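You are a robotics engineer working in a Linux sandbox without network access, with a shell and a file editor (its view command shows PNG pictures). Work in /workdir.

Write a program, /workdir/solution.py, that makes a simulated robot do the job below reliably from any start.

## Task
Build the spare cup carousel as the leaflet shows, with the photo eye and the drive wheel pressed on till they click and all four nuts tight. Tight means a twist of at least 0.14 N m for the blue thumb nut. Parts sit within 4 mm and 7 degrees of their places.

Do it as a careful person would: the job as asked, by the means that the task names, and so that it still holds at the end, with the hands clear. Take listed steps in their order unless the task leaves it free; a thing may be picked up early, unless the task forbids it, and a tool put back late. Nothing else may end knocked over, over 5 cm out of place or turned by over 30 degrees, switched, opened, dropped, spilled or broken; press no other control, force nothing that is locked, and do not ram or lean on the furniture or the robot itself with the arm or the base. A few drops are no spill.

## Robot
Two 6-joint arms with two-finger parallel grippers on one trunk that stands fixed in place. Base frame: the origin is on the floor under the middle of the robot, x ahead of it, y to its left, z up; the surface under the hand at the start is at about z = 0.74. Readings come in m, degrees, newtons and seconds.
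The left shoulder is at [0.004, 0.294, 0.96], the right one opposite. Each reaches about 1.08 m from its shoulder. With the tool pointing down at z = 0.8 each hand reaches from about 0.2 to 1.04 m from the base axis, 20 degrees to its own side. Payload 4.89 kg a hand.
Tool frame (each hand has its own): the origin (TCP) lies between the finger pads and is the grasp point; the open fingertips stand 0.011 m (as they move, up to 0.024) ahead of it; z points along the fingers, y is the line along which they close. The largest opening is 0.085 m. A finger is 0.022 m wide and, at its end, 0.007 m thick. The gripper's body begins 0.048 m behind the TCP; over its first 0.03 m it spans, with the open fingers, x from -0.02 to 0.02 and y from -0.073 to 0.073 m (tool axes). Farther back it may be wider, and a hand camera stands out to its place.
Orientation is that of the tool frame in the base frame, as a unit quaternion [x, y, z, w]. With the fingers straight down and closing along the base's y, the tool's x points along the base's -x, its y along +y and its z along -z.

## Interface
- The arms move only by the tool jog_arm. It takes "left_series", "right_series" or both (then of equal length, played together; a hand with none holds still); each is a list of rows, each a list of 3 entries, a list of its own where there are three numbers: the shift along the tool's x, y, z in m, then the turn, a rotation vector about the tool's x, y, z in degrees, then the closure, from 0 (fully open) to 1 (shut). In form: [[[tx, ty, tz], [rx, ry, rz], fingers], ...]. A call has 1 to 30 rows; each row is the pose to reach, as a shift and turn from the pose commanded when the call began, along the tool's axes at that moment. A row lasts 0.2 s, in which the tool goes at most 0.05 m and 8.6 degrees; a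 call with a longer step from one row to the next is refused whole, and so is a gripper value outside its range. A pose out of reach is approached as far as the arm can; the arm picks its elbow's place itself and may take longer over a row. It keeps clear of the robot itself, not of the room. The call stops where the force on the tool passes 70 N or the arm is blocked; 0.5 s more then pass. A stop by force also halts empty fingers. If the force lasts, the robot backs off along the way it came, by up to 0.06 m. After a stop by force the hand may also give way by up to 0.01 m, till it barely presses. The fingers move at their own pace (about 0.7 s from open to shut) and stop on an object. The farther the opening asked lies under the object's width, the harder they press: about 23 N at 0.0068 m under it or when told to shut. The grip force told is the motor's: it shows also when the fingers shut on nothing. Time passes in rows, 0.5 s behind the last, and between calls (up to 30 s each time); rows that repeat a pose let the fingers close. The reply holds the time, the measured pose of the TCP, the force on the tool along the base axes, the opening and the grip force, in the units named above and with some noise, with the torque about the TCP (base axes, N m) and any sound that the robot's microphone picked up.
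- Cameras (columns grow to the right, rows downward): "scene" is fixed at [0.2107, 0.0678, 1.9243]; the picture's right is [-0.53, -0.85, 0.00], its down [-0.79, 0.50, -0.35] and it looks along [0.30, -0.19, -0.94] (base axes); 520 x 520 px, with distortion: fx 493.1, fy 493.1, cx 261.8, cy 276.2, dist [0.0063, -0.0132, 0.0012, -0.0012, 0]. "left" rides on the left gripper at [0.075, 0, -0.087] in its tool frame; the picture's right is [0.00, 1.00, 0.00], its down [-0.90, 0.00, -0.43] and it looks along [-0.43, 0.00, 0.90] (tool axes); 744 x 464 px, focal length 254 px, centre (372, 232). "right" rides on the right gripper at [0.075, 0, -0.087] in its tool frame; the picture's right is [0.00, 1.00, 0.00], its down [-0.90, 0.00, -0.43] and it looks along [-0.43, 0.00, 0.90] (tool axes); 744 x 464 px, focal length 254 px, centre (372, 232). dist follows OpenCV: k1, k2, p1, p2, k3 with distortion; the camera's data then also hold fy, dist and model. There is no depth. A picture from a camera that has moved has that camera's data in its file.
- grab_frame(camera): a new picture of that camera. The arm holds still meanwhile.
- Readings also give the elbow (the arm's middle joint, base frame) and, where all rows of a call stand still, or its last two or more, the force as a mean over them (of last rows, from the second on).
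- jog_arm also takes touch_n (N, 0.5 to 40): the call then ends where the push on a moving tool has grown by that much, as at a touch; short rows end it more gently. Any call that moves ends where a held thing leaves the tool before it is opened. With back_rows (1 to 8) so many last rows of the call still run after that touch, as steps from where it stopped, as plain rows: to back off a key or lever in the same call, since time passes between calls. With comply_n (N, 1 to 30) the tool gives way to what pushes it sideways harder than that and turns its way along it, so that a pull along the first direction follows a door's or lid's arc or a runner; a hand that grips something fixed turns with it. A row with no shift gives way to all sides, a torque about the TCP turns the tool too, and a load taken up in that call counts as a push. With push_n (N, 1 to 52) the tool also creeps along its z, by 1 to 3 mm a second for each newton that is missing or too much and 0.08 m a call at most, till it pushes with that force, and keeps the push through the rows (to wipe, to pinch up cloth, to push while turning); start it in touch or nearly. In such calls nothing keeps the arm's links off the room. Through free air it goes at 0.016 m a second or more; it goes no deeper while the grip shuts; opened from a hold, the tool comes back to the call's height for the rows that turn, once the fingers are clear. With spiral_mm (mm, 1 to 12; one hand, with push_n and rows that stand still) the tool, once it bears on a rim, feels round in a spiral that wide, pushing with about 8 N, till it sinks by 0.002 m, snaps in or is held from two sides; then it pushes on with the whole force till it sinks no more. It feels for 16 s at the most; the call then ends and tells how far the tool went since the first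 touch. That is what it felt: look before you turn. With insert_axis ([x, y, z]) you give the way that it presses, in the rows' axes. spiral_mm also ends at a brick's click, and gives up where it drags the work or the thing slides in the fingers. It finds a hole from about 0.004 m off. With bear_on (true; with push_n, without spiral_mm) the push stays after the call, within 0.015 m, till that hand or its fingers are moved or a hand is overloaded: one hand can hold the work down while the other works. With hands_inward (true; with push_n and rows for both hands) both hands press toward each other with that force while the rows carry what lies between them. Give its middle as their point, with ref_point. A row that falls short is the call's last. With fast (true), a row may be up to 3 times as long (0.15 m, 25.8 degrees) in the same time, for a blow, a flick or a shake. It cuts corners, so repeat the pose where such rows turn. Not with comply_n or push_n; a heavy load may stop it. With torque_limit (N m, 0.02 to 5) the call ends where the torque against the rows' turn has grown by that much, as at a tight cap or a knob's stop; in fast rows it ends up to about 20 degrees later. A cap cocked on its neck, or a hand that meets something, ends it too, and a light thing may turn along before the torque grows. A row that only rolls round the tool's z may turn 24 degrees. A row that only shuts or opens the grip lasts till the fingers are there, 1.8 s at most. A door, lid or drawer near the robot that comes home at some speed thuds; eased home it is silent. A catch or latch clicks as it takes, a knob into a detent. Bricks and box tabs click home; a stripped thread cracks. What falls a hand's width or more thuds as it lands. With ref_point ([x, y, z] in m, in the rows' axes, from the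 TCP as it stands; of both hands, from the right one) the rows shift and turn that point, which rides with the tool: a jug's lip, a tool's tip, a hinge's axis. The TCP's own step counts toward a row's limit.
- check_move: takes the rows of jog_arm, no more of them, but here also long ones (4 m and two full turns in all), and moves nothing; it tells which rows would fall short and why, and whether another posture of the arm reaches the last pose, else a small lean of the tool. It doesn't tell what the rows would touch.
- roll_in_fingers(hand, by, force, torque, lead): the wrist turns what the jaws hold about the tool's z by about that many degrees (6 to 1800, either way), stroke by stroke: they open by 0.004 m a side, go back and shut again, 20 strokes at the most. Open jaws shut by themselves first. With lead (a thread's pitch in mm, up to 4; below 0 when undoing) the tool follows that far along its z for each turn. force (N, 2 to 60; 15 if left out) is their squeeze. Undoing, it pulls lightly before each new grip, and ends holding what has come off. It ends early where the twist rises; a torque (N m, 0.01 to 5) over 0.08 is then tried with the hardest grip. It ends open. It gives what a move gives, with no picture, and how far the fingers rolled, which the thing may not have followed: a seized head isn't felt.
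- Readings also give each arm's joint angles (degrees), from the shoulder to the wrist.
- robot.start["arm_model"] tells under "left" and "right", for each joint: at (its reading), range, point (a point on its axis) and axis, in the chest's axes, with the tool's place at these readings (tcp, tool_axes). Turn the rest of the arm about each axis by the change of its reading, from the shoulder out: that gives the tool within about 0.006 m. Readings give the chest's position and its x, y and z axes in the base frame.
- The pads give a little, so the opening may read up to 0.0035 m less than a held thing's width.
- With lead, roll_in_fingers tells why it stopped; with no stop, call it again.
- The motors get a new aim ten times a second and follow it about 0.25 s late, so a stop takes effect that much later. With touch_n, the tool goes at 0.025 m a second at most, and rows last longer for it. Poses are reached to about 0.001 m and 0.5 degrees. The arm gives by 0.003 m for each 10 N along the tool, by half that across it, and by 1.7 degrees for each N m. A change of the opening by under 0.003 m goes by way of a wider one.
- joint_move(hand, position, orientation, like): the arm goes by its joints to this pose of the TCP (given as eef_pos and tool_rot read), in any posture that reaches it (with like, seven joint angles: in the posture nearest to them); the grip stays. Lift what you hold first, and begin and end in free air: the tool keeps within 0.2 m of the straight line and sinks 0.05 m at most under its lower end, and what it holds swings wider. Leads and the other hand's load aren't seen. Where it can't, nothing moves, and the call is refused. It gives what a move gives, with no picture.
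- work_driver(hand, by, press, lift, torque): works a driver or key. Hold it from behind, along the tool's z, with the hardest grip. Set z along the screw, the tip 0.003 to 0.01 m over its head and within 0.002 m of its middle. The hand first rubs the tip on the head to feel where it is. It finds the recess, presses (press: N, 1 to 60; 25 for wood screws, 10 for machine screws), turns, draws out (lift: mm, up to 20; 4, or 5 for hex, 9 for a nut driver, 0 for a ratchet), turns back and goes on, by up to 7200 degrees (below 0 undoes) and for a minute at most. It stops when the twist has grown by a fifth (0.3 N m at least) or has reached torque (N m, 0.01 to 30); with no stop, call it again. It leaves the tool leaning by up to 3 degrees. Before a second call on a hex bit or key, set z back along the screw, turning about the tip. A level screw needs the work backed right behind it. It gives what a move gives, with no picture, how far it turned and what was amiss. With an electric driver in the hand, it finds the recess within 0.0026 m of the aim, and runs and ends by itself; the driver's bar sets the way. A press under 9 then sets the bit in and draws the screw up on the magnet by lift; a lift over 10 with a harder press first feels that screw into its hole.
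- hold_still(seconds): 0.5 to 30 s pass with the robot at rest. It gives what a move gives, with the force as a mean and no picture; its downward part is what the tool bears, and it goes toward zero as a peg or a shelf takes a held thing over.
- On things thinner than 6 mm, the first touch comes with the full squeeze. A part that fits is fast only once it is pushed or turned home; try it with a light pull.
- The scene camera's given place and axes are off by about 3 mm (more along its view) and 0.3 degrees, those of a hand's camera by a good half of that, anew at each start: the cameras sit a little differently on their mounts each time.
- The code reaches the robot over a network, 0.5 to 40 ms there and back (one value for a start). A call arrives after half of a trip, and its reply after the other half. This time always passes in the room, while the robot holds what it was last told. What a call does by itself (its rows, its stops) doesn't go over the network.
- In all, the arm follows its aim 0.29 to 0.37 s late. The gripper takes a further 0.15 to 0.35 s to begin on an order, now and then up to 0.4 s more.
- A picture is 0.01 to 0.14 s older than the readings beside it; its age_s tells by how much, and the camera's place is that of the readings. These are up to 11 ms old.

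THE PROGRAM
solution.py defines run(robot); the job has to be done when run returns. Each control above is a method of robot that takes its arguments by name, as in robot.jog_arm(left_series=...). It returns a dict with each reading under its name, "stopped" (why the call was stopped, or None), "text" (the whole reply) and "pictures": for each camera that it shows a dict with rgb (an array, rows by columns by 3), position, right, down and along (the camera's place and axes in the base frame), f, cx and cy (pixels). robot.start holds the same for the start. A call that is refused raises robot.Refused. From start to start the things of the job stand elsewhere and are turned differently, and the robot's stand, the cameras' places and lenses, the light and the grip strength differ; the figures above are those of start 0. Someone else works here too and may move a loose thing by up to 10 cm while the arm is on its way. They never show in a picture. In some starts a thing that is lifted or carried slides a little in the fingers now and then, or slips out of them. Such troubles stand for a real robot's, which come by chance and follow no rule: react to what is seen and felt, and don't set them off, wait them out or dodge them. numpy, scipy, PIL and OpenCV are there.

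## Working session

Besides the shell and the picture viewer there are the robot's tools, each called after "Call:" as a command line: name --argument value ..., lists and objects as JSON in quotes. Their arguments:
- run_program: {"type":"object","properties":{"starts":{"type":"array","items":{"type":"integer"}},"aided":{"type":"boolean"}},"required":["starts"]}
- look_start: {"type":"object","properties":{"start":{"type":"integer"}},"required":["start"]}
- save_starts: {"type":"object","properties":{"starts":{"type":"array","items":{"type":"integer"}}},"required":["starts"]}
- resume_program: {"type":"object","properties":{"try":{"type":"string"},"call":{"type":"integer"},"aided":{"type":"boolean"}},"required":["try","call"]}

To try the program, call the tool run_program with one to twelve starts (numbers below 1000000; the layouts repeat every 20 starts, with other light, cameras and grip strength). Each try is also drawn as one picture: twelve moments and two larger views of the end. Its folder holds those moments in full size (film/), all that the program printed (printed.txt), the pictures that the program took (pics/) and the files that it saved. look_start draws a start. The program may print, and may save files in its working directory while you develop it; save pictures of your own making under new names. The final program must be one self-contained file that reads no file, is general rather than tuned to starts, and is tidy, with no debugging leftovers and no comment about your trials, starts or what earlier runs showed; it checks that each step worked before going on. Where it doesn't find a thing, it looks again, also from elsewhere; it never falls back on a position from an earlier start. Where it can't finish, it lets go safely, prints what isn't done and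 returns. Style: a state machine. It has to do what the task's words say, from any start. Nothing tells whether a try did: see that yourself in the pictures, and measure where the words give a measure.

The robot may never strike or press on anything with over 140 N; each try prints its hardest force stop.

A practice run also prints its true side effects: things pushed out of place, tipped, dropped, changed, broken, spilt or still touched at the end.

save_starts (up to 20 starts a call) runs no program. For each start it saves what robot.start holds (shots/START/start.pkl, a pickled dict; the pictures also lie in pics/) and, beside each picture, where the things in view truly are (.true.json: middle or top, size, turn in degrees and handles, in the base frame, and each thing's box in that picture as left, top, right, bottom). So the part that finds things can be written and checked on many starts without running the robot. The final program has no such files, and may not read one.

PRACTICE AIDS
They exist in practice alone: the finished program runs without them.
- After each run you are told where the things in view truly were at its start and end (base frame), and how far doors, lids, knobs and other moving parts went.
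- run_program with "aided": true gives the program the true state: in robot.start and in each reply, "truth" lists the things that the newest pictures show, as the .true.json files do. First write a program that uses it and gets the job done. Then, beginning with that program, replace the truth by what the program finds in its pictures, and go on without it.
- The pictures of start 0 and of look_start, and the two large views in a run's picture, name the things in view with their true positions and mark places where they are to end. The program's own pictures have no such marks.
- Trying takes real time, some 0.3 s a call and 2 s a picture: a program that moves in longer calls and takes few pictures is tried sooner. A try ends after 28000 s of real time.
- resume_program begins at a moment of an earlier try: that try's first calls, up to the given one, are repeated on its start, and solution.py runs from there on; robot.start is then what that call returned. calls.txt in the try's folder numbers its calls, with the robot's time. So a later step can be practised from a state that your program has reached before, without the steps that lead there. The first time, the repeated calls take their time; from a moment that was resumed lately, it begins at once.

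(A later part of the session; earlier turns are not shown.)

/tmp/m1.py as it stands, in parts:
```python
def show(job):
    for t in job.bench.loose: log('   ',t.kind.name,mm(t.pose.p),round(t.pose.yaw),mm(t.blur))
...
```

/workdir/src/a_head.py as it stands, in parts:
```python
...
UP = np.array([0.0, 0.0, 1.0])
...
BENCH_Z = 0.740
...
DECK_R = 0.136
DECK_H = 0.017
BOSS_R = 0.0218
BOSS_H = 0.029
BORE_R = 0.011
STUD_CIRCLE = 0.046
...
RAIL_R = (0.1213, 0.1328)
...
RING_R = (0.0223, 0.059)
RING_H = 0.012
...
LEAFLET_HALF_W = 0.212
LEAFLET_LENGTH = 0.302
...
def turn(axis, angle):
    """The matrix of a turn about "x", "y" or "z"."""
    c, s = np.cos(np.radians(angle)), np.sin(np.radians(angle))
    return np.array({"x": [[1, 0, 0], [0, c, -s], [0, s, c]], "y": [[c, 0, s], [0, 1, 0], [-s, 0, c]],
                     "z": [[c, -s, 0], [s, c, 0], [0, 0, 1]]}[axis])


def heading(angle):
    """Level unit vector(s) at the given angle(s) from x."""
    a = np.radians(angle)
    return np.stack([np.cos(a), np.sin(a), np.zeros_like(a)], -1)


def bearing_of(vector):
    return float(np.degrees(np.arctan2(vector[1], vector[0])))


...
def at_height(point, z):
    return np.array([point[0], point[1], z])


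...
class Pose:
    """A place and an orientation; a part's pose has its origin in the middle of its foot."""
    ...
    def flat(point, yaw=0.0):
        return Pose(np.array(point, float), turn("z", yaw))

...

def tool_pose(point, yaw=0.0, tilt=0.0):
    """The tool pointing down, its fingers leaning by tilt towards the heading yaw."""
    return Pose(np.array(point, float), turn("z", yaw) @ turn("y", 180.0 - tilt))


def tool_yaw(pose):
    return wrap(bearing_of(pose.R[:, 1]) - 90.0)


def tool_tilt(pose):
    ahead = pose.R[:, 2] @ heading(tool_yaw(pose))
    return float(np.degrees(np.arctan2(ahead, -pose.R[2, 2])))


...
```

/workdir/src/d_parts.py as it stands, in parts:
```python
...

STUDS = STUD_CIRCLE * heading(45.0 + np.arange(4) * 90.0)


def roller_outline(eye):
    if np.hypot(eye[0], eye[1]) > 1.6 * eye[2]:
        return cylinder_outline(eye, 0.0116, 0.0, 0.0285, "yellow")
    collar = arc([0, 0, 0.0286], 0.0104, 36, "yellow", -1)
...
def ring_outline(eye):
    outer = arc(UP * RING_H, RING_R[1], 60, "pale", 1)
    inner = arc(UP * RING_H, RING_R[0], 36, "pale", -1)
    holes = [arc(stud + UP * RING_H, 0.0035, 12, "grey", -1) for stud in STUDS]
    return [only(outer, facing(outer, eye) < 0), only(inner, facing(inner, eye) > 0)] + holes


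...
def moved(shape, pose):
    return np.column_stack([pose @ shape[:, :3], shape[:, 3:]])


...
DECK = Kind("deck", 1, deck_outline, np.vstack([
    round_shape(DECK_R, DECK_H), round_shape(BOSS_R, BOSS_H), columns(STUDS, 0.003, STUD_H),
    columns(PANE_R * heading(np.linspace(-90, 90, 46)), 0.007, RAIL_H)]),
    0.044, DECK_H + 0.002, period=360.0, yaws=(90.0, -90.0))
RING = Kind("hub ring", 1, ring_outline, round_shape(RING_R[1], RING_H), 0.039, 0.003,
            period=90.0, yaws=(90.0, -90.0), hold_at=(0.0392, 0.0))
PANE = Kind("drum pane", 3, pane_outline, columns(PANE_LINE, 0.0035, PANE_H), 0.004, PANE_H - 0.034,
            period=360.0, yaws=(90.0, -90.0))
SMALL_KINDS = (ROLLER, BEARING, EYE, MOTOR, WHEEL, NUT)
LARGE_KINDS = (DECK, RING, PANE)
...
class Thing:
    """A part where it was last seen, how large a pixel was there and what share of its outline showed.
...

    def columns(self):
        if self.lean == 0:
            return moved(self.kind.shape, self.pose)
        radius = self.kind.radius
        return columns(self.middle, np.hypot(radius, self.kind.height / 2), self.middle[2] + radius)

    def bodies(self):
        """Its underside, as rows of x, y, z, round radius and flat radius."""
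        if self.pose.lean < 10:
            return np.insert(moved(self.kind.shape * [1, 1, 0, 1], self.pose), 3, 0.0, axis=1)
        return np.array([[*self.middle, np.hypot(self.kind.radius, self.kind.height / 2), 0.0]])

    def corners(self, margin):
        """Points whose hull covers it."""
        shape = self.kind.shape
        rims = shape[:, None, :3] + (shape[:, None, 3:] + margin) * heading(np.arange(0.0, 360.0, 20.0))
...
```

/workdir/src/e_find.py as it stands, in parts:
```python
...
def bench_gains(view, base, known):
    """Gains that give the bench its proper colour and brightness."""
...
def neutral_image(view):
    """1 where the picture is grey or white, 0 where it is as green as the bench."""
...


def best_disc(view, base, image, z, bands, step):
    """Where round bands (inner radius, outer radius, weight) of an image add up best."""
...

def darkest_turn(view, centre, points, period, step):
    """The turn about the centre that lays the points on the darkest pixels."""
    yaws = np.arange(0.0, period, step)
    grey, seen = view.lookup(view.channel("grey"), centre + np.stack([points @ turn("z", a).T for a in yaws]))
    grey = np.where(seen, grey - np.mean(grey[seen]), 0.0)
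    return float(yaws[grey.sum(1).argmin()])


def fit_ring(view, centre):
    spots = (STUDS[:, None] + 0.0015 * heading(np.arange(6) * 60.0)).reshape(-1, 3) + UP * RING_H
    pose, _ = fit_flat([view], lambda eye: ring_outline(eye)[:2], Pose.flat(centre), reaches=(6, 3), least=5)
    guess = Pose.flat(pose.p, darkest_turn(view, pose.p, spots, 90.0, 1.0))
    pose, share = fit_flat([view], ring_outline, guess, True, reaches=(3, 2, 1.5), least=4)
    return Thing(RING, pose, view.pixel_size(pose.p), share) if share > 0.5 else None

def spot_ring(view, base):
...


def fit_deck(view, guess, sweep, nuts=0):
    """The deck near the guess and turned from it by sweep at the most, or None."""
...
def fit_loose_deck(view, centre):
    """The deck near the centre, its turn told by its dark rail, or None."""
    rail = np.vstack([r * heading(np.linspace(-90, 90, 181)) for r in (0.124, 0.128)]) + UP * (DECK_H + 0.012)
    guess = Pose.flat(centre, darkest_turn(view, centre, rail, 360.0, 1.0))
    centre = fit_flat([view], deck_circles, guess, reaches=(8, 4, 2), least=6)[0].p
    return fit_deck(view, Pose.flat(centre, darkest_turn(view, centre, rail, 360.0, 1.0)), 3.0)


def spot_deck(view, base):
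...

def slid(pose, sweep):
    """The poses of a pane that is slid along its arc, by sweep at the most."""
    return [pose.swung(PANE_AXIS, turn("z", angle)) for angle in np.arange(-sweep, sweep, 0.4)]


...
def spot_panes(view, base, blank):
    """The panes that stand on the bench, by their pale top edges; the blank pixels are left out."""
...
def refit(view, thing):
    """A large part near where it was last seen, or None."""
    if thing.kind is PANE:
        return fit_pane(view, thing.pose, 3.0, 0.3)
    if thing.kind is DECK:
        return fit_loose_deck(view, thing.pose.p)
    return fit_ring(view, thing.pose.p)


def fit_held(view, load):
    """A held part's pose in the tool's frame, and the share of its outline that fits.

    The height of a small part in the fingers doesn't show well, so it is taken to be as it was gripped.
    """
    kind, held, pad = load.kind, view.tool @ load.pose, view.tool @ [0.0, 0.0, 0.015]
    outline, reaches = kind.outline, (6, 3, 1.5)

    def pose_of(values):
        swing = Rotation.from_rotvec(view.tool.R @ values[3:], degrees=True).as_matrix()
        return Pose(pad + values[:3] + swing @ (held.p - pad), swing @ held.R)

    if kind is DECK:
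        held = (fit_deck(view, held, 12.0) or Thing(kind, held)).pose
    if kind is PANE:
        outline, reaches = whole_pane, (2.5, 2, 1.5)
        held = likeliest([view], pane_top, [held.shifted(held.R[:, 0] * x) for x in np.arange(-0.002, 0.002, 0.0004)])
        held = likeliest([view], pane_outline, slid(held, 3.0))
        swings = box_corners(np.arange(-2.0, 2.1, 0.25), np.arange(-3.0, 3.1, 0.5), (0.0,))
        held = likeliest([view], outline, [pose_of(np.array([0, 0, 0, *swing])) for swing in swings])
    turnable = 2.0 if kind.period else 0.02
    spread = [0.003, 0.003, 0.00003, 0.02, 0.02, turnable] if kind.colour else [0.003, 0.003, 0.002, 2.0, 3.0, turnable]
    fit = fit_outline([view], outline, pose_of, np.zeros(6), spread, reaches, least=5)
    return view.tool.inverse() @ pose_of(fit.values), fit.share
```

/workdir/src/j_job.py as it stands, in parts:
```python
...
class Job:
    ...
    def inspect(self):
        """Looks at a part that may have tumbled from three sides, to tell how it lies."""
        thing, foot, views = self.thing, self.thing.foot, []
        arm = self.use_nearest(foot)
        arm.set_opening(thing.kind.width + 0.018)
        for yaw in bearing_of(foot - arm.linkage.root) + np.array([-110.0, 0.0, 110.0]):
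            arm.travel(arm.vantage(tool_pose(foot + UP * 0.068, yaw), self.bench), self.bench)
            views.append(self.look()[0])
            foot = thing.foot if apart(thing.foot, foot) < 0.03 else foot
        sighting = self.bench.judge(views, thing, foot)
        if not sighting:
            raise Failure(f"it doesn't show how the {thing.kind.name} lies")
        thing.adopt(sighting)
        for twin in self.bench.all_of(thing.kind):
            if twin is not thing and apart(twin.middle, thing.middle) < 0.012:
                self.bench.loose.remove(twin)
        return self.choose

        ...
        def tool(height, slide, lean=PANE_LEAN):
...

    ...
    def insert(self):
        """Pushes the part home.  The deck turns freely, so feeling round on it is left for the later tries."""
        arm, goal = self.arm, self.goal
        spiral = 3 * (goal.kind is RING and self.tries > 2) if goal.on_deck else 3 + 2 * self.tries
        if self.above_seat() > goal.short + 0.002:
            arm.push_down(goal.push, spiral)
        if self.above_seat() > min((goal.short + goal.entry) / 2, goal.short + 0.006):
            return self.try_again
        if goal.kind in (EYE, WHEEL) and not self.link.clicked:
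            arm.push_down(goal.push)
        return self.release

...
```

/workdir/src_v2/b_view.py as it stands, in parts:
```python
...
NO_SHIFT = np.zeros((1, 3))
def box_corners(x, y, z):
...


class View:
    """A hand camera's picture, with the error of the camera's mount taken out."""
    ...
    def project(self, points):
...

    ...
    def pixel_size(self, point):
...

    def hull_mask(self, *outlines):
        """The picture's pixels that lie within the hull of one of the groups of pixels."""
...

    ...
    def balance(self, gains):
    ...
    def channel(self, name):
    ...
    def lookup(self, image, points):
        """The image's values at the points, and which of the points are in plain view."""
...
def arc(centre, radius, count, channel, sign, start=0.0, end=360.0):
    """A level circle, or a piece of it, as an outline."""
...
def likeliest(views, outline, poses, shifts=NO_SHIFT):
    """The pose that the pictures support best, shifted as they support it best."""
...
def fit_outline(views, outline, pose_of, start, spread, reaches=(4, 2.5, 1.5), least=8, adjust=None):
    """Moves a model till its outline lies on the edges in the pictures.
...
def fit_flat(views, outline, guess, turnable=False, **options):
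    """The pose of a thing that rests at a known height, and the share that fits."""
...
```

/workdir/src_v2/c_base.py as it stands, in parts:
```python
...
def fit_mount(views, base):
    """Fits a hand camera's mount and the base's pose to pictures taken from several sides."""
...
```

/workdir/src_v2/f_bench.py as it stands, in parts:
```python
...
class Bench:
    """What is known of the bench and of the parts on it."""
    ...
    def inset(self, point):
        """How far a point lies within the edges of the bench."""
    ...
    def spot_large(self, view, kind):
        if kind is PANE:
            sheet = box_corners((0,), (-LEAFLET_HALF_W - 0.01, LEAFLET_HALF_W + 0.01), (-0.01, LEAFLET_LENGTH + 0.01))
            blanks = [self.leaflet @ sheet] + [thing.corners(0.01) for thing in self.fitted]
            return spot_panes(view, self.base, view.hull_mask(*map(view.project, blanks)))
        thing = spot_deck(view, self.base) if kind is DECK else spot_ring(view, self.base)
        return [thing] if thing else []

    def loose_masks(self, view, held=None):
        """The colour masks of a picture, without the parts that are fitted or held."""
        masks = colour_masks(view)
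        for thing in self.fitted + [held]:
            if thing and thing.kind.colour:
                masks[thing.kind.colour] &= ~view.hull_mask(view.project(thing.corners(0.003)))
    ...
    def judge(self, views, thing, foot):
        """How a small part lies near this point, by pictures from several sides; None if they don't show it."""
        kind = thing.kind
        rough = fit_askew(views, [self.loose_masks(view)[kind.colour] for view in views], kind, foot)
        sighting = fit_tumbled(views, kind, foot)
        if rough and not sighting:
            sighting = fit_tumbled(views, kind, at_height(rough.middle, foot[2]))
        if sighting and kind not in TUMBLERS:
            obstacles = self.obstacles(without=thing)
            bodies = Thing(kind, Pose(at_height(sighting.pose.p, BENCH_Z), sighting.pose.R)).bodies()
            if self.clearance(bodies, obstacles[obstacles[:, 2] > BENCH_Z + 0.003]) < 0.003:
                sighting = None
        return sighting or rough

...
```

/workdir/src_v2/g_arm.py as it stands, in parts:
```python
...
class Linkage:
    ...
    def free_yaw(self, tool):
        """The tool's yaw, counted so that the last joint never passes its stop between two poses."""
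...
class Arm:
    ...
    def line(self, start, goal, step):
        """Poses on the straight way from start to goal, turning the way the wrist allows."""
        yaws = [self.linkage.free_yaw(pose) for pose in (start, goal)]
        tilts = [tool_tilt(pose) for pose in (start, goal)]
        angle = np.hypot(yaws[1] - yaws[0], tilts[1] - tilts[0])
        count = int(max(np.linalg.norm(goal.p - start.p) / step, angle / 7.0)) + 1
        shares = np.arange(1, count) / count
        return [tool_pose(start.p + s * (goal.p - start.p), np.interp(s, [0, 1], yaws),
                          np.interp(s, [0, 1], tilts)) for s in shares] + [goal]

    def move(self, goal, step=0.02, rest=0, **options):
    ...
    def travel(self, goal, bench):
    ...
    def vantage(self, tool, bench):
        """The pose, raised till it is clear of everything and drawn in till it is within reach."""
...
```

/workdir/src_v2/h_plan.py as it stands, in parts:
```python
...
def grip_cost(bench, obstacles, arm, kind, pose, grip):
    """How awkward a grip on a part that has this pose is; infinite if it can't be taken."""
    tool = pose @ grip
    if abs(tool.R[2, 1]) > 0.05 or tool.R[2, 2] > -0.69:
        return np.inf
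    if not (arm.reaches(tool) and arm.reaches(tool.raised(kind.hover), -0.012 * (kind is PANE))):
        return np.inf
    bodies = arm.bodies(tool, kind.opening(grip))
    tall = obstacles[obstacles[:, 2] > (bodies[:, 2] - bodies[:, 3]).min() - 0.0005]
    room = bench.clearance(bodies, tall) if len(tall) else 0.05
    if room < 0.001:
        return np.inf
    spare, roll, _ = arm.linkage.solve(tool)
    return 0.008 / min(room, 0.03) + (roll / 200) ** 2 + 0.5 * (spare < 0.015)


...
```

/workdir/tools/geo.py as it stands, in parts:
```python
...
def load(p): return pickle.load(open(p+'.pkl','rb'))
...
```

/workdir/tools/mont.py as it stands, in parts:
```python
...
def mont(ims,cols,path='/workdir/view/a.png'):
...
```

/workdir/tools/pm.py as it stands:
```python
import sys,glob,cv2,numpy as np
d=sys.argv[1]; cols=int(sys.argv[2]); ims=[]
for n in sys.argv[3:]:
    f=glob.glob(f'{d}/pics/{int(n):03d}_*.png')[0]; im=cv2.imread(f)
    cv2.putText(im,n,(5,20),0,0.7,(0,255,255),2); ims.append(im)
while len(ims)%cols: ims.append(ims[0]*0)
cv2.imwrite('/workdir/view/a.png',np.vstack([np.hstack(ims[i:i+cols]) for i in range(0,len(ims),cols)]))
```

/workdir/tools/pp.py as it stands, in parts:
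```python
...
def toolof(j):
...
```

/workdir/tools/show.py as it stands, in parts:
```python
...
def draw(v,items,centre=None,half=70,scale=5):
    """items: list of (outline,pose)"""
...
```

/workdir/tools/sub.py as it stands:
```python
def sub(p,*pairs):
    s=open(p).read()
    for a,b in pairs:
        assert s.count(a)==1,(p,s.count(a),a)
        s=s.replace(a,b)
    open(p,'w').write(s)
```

```bash
cd /workdir; cat > /tmp/ed.py <<'E'
exec(open('/workdir/tools/sub.py').read())
sub('src/j_job.py',('''min((goal.short + goal.entry) / 2, goal.short + 0.006):''','''(goal.short + goal.entry) / (3 if goal.kind is PANE else 2):'''))
E
python3 /tmp/ed.py; cat > tools/tv.py <<'E'
exec(open('/workdir/tools/show.py').read())
import re
from pp import toolof
def tview(run,n,opening=0.085,mount=np.zeros(7),gains=None):
    f=glob.glob(f'/workdir/runs/{run}/pics/{n:03d}_[lr]*.json')[0]; j=json.load(open(f)); p,R=toolof(j)
    R=Rotation.from_matrix(R).as_matrix()
    j['rgb']=cv2.imread(f[:-4]+'png')[...,::-1].copy(); v=View(j,Pose(p,R),opening,mount)
    if gains is not None: v.balance(gains)
    return v
def tcal(run,ns,base):
    V=[tview(run,n) for n in ns]; base=Pose.flat([*base,0])
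    g=bench_gains(V[1],base,bench_gains(V[1],base,None))
    for v in V: v.balance(g)
    m,b,s=fit_mount(V,base); return m,b,g,s
E
python3 tools/pp.py runs/025_start151 0 31; python3 tools/pp.py runs/025_start151 246 312 | grep left;  python3 tools/pm.py runs/025_start151 3 246 249 252 255 258 261 283 292 307
```

```text
000_left.json None [ 671.9  344.8 1023.1] yaw 0 tilt 0
000_right.json None [ 526.4 -194.3 1048.9] yaw 0 tilt 1
005_left.json None [544.9 508.  999.3] yaw 10 tilt 10
008_left.json None [540.1 230.2 901.7] yaw -126 tilt 0
010_left.json None [562.6 169.5 950.3] yaw -27 tilt 0
013_left.json None [500.3 149.4 900.4] yaw 73 tilt 1
018_right.json None [ 545.7 -223.6 1001.6] yaw 22 tilt 10
022_right.json None [ 716.9 -242.8  997.5] yaw 15 tilt 10
025_right.json None [493.6 183.  903.2] yaw -49 tilt 0
027_right.json None [558.9 191.9 949.3] yaw 51 tilt 0
030_right.json None [562.8 123.9 900.2] yaw -209 tilt 0
246_left.json None [546.1 186.2 930.9] yaw 64 tilt 10
249_left.json None [624.1 312.3 929.6] yaw 79 tilt 10
252_left.json None [445.6 313.3 929.2] yaw 75 tilt 10
255_left.json None [624.6  31.5 930.8] yaw 56 tilt 10
258_left.json None [445.6  32.9 929.4] yaw 45 tilt 10
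261_left.json None [806.  314.2 931.9] yaw 82 tilt 10
265_left.json None [805.7  33.6 929.5] yaw 63 tilt 10
268_left.json None [626.2 493.  927.7] yaw -263 tilt 10
271_left.json None [445.6 492.8 929.8] yaw -259 tilt 10
283_left.json None [804.4 492.2 931.8] yaw -264 tilt 10
292_left.json None [624.3 671.7 930. ] yaw -246 tilt 10
295_left.json None [447.5 674.  932.5] yaw -237 tilt 10
307_left.json None [804.3 671.6 930.5] yaw -251 tilt 10
```

View /workdir/view/a.png

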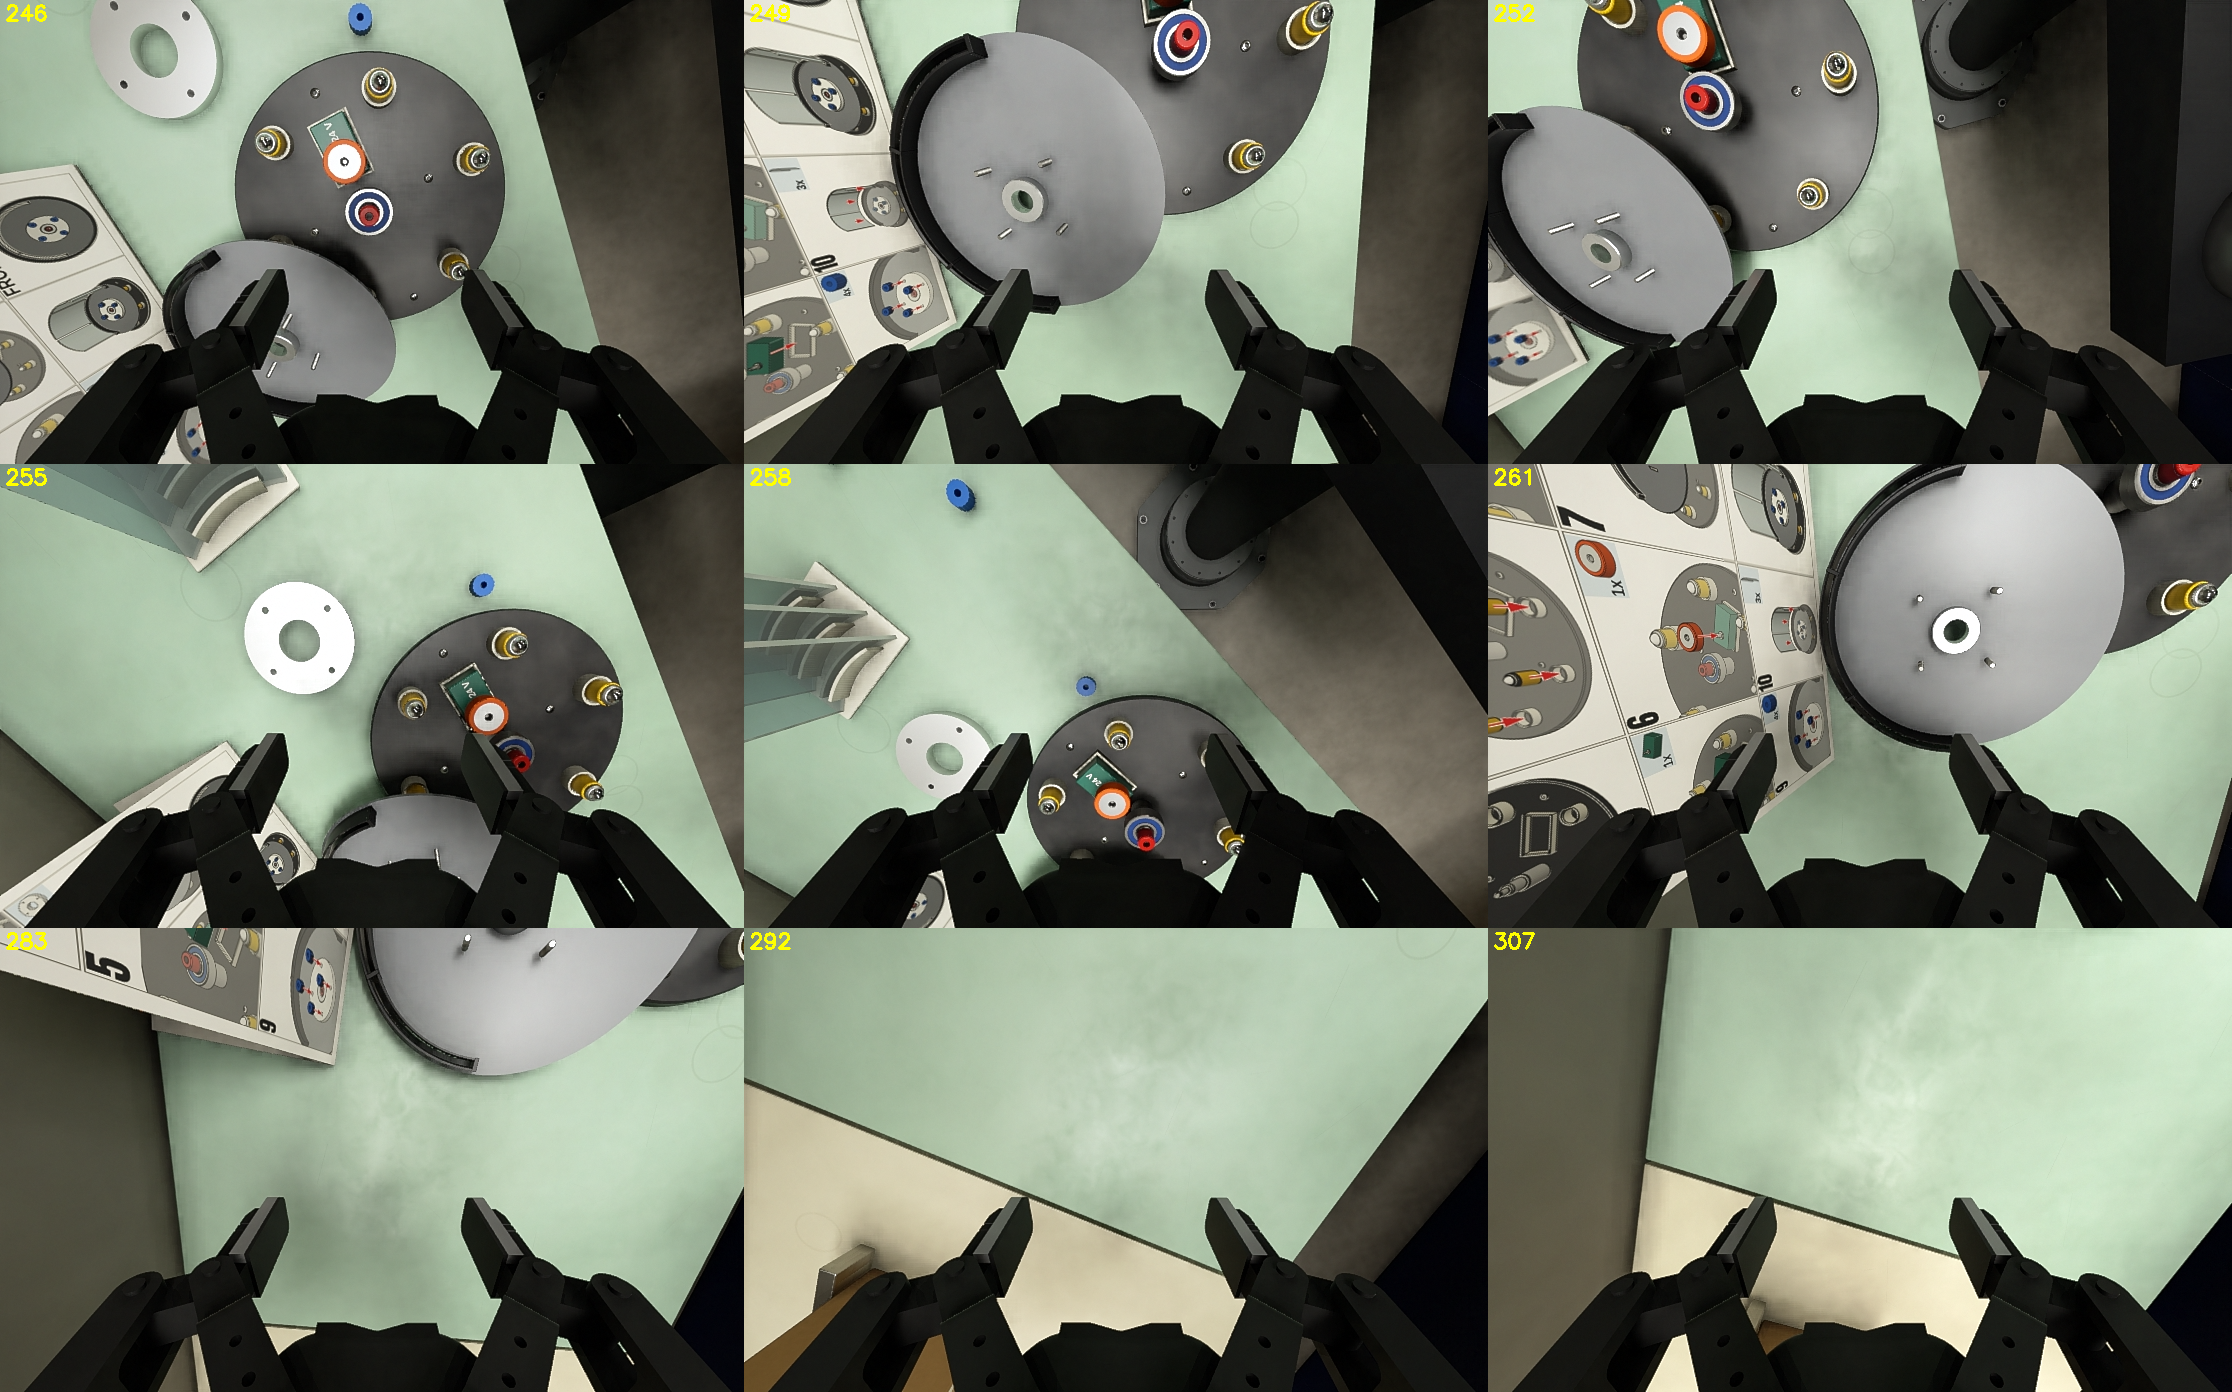

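```bash
cd /workdir; cat > /tmp/ed.py <<'E'
exec(open('/workdir/tools/sub.py').read())
sub('src/a_head.py',('''def tool_pose(point, yaw=0.0, tilt=0.0):
    """The tool pointing down, its fingers leaning by tilt towards the heading yaw."""
    return Pose(np.array(point, float), turn("z", yaw) @ turn("y", 180.0 - tilt))
''','''def tool_pose(point, yaw=0.0, tilt=0.0, bank=0.0):
    """The tool pointing down, its fingers leaning by tilt towards the heading yaw and by bank to the left of it."""
    return Pose(np.array(point, float), turn("z", yaw) @ turn("x", bank) @ turn("y", 180.0 - tilt))
'''),('''    ahead = pose.R[:, 2] @ heading(tool_yaw(pose))
    return float(np.degrees(np.arctan2(ahead, -pose.R[2, 2])))
''','''    return float(np.degrees(np.arctan2(-pose.R[2, 0], -pose.R[2, 2])))


def tool_bank(pose):
    return float(np.degrees(np.arcsin(pose.R[2, 1])))
'''))
sub('src/g_arm.py',('''        yaws = [self.linkage.free_yaw(pose) for pose in (start, goal)]
        tilts = [tool_tilt(pose) for pose in (start, goal)]
        angle = np.hypot(yaws[1] - yaws[0], tilts[1] - tilts[0])
        count = int(max(np.linalg.norm(goal.p - start.p) / step, angle / 7.0)) + 1
        shares = np.arange(1, count) / count
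        return [tool_pose(start.p + s * (goal.p - start.p), np.interp(s, [0, 1], yaws),
                          np.interp(s, [0, 1], tilts)) for s in shares] + [goal]
''','''        first, last = (np.array([self.linkage.free_yaw(end), tool_tilt(end), tool_bank(end)]) for end in (start, goal))
        count = int(max(np.linalg.norm(goal.p - start.p) / step, np.linalg.norm(last - first) / 7.0)) + 1
        shares = np.arange(1, count) / count
        return [tool_pose(start.p + s * (goal.p - start.p), *(first + s * (last - first))) for s in shares] + [goal]
'''))
sub('src/h_plan.py',('''    if abs(tool.R[2, 1]) > 0.05 or tool.R[2, 2] > -0.69:''','''    if (abs(tool_bank(tool)) > 3 and kind in SMALL_KINDS) or tool.R[2, 2] > -0.69:'''))
sub('src/d_parts.py',('''        if self.lean == 0:
            return moved(self.kind.shape, self.pose)
''','''        if self.lean == 0:
            return self.levelled(self.kind.shape, 1)
'''),('''        if self.pose.lean < 10:
            return np.insert(moved(self.kind.shape * [1, 1, 0, 1], self.pose), 3, 0.0, axis=1)
''','''        if self.pose.lean < 10 or self.kind in LARGE_KINDS:
            return np.insert(self.levelled(self.kind.shape * [1, 1, 0, 1], -1), 3, 0.0, axis=1)
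'''),('''    def columns(self):
''','''    def levelled(self, discs, side):
        """Level discs in place of its own, which may slope: at their highest points (side 1) or their lowest (-1)."""
        return moved(discs, self.pose) + np.outer(discs[:, 3], [0, 0, side * np.hypot(*self.pose.R[2, :2]), 0])

    def columns(self):
'''),('''STUDS = STUD_CIRCLE * heading(45.0 + np.arange(4) * 90.0)
''','''STUDS = STUD_CIRCLE * heading(45.0 + np.arange(4) * 90.0)

# The dark places that tell how the deck and the ring are turned.
RAIL_SPOTS = np.vstack([r * heading(np.linspace(-90, 90, 181)) for r in (0.124, 0.128)]) + UP * (DECK_H + 0.012)
HOLE_SPOTS = (STUDS[:, None] + 0.0015 * heading(np.arange(6) * 60.0)).reshape(-1, 3) + UP * RING_H
'''))
sub('src/e_find.py',('''def darkest_turn(view, centre, points, period, step):
    """The turn about the centre that lays the points on the darkest pixels."""
    yaws = np.arange(0.0, period, step)
    grey, seen = view.lookup(view.channel("grey"), centre + np.stack([points @ turn("z", a).T for a in yaws]))
    grey = np.where(seen, grey - np.mean(grey[seen]), 0.0)
    return float(yaws[grey.sum(1).argmin()])


def fit_ring(view, centre):
    spots = (STUDS[:, None] + 0.0015 * heading(np.arange(6) * 60.0)).reshape(-1, 3) + UP * RING_H
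    pose, _ = fit_flat([view], lambda eye: ring_outline(eye)[:2], Pose.flat(centre), reaches=(6, 3), least=5)
    guess = Pose.flat(pose.p, darkest_turn(view, pose.p, spots, 90.0, 1.0))
    pose, share = fit_flat([view], ring_outline, guess, True, reaches=(3, 2, 1.5), least=4)
''','''def darkest_turn(views, pose, points):
    """The pose, turned about its z so that it lays the points on the darkest pixels."""
    poses, totals = [pose @ Pose.flat(np.zeros(3), yaw) for yaw in np.arange(360.0)], 0.0
    for view in views:
        grey, seen = view.lookup(view.channel("grey"), np.stack([turned @ points for turned in poses]))
        totals += ((grey - grey[seen].sum() / max(seen.sum(), 1)) * seen).sum(1)
    return poses[totals.argmin()]


def fit_ring(view, centre):
    pose, _ = fit_flat([view], lambda eye: ring_outline(eye)[:2], Pose.flat(centre), reaches=(6, 3), least=5)
    guess = darkest_turn([view], pose, HOLE_SPOTS)
    pose, share = fit_flat([view], ring_outline, guess, True, reaches=(3, 2, 1.5), least=4)
'''),('''    rail = np.vstack([r * heading(np.linspace(-90, 90, 181)) for r in (0.124, 0.128)]) + UP * (DECK_H + 0.012)
    guess = Pose.flat(centre, darkest_turn(view, centre, rail, 360.0, 1.0))
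    centre = fit_flat([view], deck_circles, guess, reaches=(8, 4, 2), least=6)[0].p
    return fit_deck(view, Pose.flat(centre, darkest_turn(view, centre, rail, 360.0, 1.0)), 3.0)
''','''    guess = darkest_turn([view], Pose(centre), RAIL_SPOTS)
    pose, _ = fit_flat([view], deck_circles, guess, reaches=(8, 4, 2), least=6)
    return fit_deck(view, darkest_turn([view], pose, RAIL_SPOTS), 3.0)
'''),('''def slid(pose, sweep):''','''def spot_fallen(view, base, kind, blank):
    """Roughly where the deck or the ring lies, if it may rest on other parts; the blank pixels are left out."""
    dimmest, span, bands = {DECK: (75, 30, ((0.03, 0.11, 1.0), (0.145, 0.16, -0.8))),
                            RING: (110, 70, ((0, 0.014, -0.6), (0.028, 0.05, 1.4), (0.068, 0.078, -0.8)))}[kind]
    image = neutral_image(view) * np.clip((view.channel("grey") - dimmest) / span, 0, 1) * ~blank
    centre, score = max((best_disc(view, base, image, BENCH_Z + height, bands, 0.004) for height in (0.02, 0.04, 0.06)),
                        key=lambda found: found[1])
    return Thing(kind, Pose(centre - UP * DECK_H), view.pixel_size(centre), askew=True) if score > 0.5 else None


def fit_free(views, kind, guess, play):
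    """The deck or the ring near the guess, free to shift and to slope by about play mm and degrees; or None."""
    def pose_of(values):
        return guess @ Pose(values[:3] / 1000, Rotation.from_rotvec(values[3:], degrees=True).as_matrix())

    fit = fit_outline(views, kind.outline, pose_of, np.zeros(6), [play] * 6, (4, 3, 2, 1.5), least=5)
    return Thing(kind, pose_of(fit.values), views[0].pixel_size(guess.p), fit.share) if fit.share > 0.4 else None


def fit_fallen(views, kind, foot):
    """The deck or the ring however it slopes: its hub tells where it is, and its rim how it slopes."""
    if kind is DECK:
        top, spots = UP * BOSS_H, RAIL_SPOTS
        hub = [arc(NO_SHIFT, BOSS_R, 30, "grey", 0), arc(NO_SHIFT, BORE_R, 20, "grey", -1)]
        rim = [arc(UP * DECK_H - top, radius, 60, "grey", 0) for radius in (DECK_R, RAIL_R[0])]
    else:
        top, spots = UP * RING_H, HOLE_SPOTS
        hub, rim = [arc(NO_SHIFT, RING_R[0], 36, "pale", -1)], [arc(NO_SHIFT, RING_R[1], 60, "pale", 1)]
    poses = [Pose(at_height(foot, BENCH_Z + height) + top) for height in np.arange(0.0, 0.09, 0.003)]
    pose = likeliest(views, lambda eye: hub, poses, box_corners(*[np.arange(-0.03, 0.03, 0.0015)] * 2, (0.0,)))
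    for step, count in ((3.0, 11), (1.0, 4)):
        slopes = Rotation.from_rotvec(step * box_corners(*[np.arange(-count, count + 1)] * 2, (0,)), degrees=True)
        pose = likeliest(views, lambda eye: hub + rim, [Pose(pose.p, slope @ pose.R) for slope in slopes.as_matrix()],
                         box_corners(*[(-0.001, 0, 0.001)] * 2, (-0.003, 0, 0.003)))
    pose = darkest_turn(views, pose @ Pose(-top), spots)
    pose = likeliest(views, kind.outline, [pose @ Pose.flat(np.zeros(3), yaw) for yaw in np.arange(-5, 5, 0.5)])
    return fit_free(views, kind, pose, 5.0)


def slid(pose, sweep):'''),('''    if thing.kind is DECK:
        return fit_loose_deck''','''    if thing.pose.p[2] > BENCH_Z + 0.003:
        return fit_free([view], thing.kind, thing.pose, 0.2)
    if thing.kind is DECK:
        return fit_loose_deck'''))
sub('src/f_bench.py',('''        if kind is PANE:
            sheet = box_corners((0,), (-LEAFLET_HALF_W - 0.01, LEAFLET_HALF_W + 0.01), (-0.01, LEAFLET_LENGTH + 0.01))
            blanks = [self.leaflet @ sheet] + [thing.corners(0.01) for thing in self.fitted]
            return spot_panes(view, self.base, view.hull_mask(*map(view.project, blanks)))
        thing = spot_deck(view, self.base) if kind is DECK else spot_ring(view, self.base)
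        return [thing] if thing else []
''','''        sheet = box_corners((0,), (-LEAFLET_HALF_W - 0.01, LEAFLET_HALF_W + 0.01), (-0.01, LEAFLET_LENGTH + 0.01))
        blanks = [self.leaflet @ sheet] + [thing.corners(0.01) for thing in self.fitted if kind is PANE]
        blank = view.hull_mask(*map(view.project, blanks))
        if kind is PANE:
            return spot_panes(view, self.base, blank)
        thing = spot_deck(view, self.base) if kind is DECK else spot_ring(view, self.base)
        if kind in self.upset:
            thing = thing or spot_fallen(view, self.base, kind, blank)
            return [replace(thing, doubtful=True)] if thing and self.inset(thing.pose.p) > 0 else []
        return [thing] if thing else []
'''),('''        """How a small part lies near this point, by pictures from several sides; None if they don't show it."""
        kind = thing.kind
''','''        """How a part lies near this point, by pictures from several sides; None if they don't show it."""
        kind = thing.kind
        if kind in LARGE_KINDS:
            return fit_fallen(views, kind, foot) or refit(views[-1], thing)
'''))
sub('src/j_job.py',('''        for yaw in bearing_of(foot - arm.linkage.root) + np.array([-110.0, 0.0, 110.0]):
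            arm.travel(arm.vantage(tool_pose(foot + UP * 0.068, yaw), self.bench), self.bench)
''','''        height = 0.068 + 0.6 * thing.kind.radius * (thing.kind in LARGE_KINDS)
        for yaw in bearing_of(foot - arm.linkage.root) + np.array([-110.0, 0.0, 110.0]):
            arm.travel(arm.vantage(tool_pose(foot + UP * height, yaw), self.bench), self.bench)
'''))
E
python3 /tmp/ed.py; cat > /tmp/a26.py <<'E'
exec(open('/workdir/tools/tv.py').read())
run='025_start151'
m,b,g,s=tcal(run,(8,10,13),(.545,.174)); print(mm(m),mm(b.p),s)
L=pickle.load(open('/tmp/leaf11.pkl','rb')); B=Bench(b,Pose(L[0],L[1])); B.upset|={DECK,RING}
V={}
for n in (232,246,249,252,255,258,261,265,268,283,292):
    v=V[n]=tview(run,n,0.085,m,g); v.balance(bench_gains(v,b,g)); t0=time.time()
    out=[]
    for k in (DECK,RING):
        sheet = box_corners((0,), (-LEAFLET_HALF_W - 0.01, LEAFLET_HALF_W + 0.01), (-0.01, LEAFLET_LENGTH + 0.01))
        t=spot_fallen(v,b,k,v.hull_mask(v.project(B.leaflet@sheet)))
        out+=[k.name,[(mm(t.pose.p),t.askew) for t in B.spot_large(v,k)],t and mm(t.pose.p)]
    print(n,*out,round(time.time()-t0,1))
t0=time.time(); t=fit_fallen([V[249],V[252],V[261]],DECK,np.array([.70,.265,.76])); print(time.time()-t0,t and (mm(t.pose.p),t.pose.lean,t.pose.yaw,t.share))
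ims=[draw(V[n],[(deck_outline,t.pose)],half=170,scale=2) for n in (249,252,261)]
t0=time.time(); t=fit_fallen([V[246],V[255],V[258]],RING,np.array([.675,-.06,.76])); print(time.time()-t0,t and (mm(t.pose.p),t.pose.lean,t.pose.yaw,t.share))
mont(ims,3)
E
python3 /tmp/a26.py
```

```text
[-0.9 -0.1 -3.1 -0.9 -3.4 -1.8  1.2] [ 5.449e+02  1.740e+02 -1.000e-01] 0.998641304347826
232 deck [(array([555.3, 564.7, 740. ]), False)] [560.9 566.  743. ] hub ring [] None 0.4
246 deck [(array([716.9, 286. , 743. ]), True)] [716.9 286.  743. ] hub ring [(array([666.7, -49.8, 740. ]), False)] [656.9 -46.  743. ] 0.4
249 deck [(array([664.9, 250. , 763. ]), True)] [664.9 250.  763. ] hub ring [] None 0.5
252 deck [(array([708.9, 270. , 743. ]), True)] [708.9 270.  743. ] hub ring [] None 0.5
255 deck [] None hub ring [(array([666.5, -49.4, 740. ]), False)] [660.9 -46.  763. ] 0.3
258 deck [] None hub ring [(array([666.9, -49.5, 740. ]), False)] [656.9 -50.  743. ] 0.3
261 deck [(array([676.9, 270. , 743. ]), True)] [676.9 270.  743. ] hub ring [] None 0.5
265 deck [(array([640.9, 270. , 743. ]), True)] [640.9 270.  743. ] hub ring [(array([666.5, -49. , 740. ]), False)] [664.9 -54.  743. ] 0.3
268 deck [(array([684.9, 302. , 743. ]), True)] [684.9 302.  743. ] hub ring [] None 0.5
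283 deck [(array([680.9, 282. , 743. ]), True)] [680.9 282.  743. ] hub ring [] None 0.5
292 deck [] None hub ring [] None 0.4
1.7835159301757812 (array([705.1, 270.4, 757.7]), 13.057389184115383, -3.4781250280637646, 0.7641975308641975)
0.9372239112854004 (array([666.3, -49.3, 740.8]), 0.053582955568546566, 147.44783188041774, 1.0)
```

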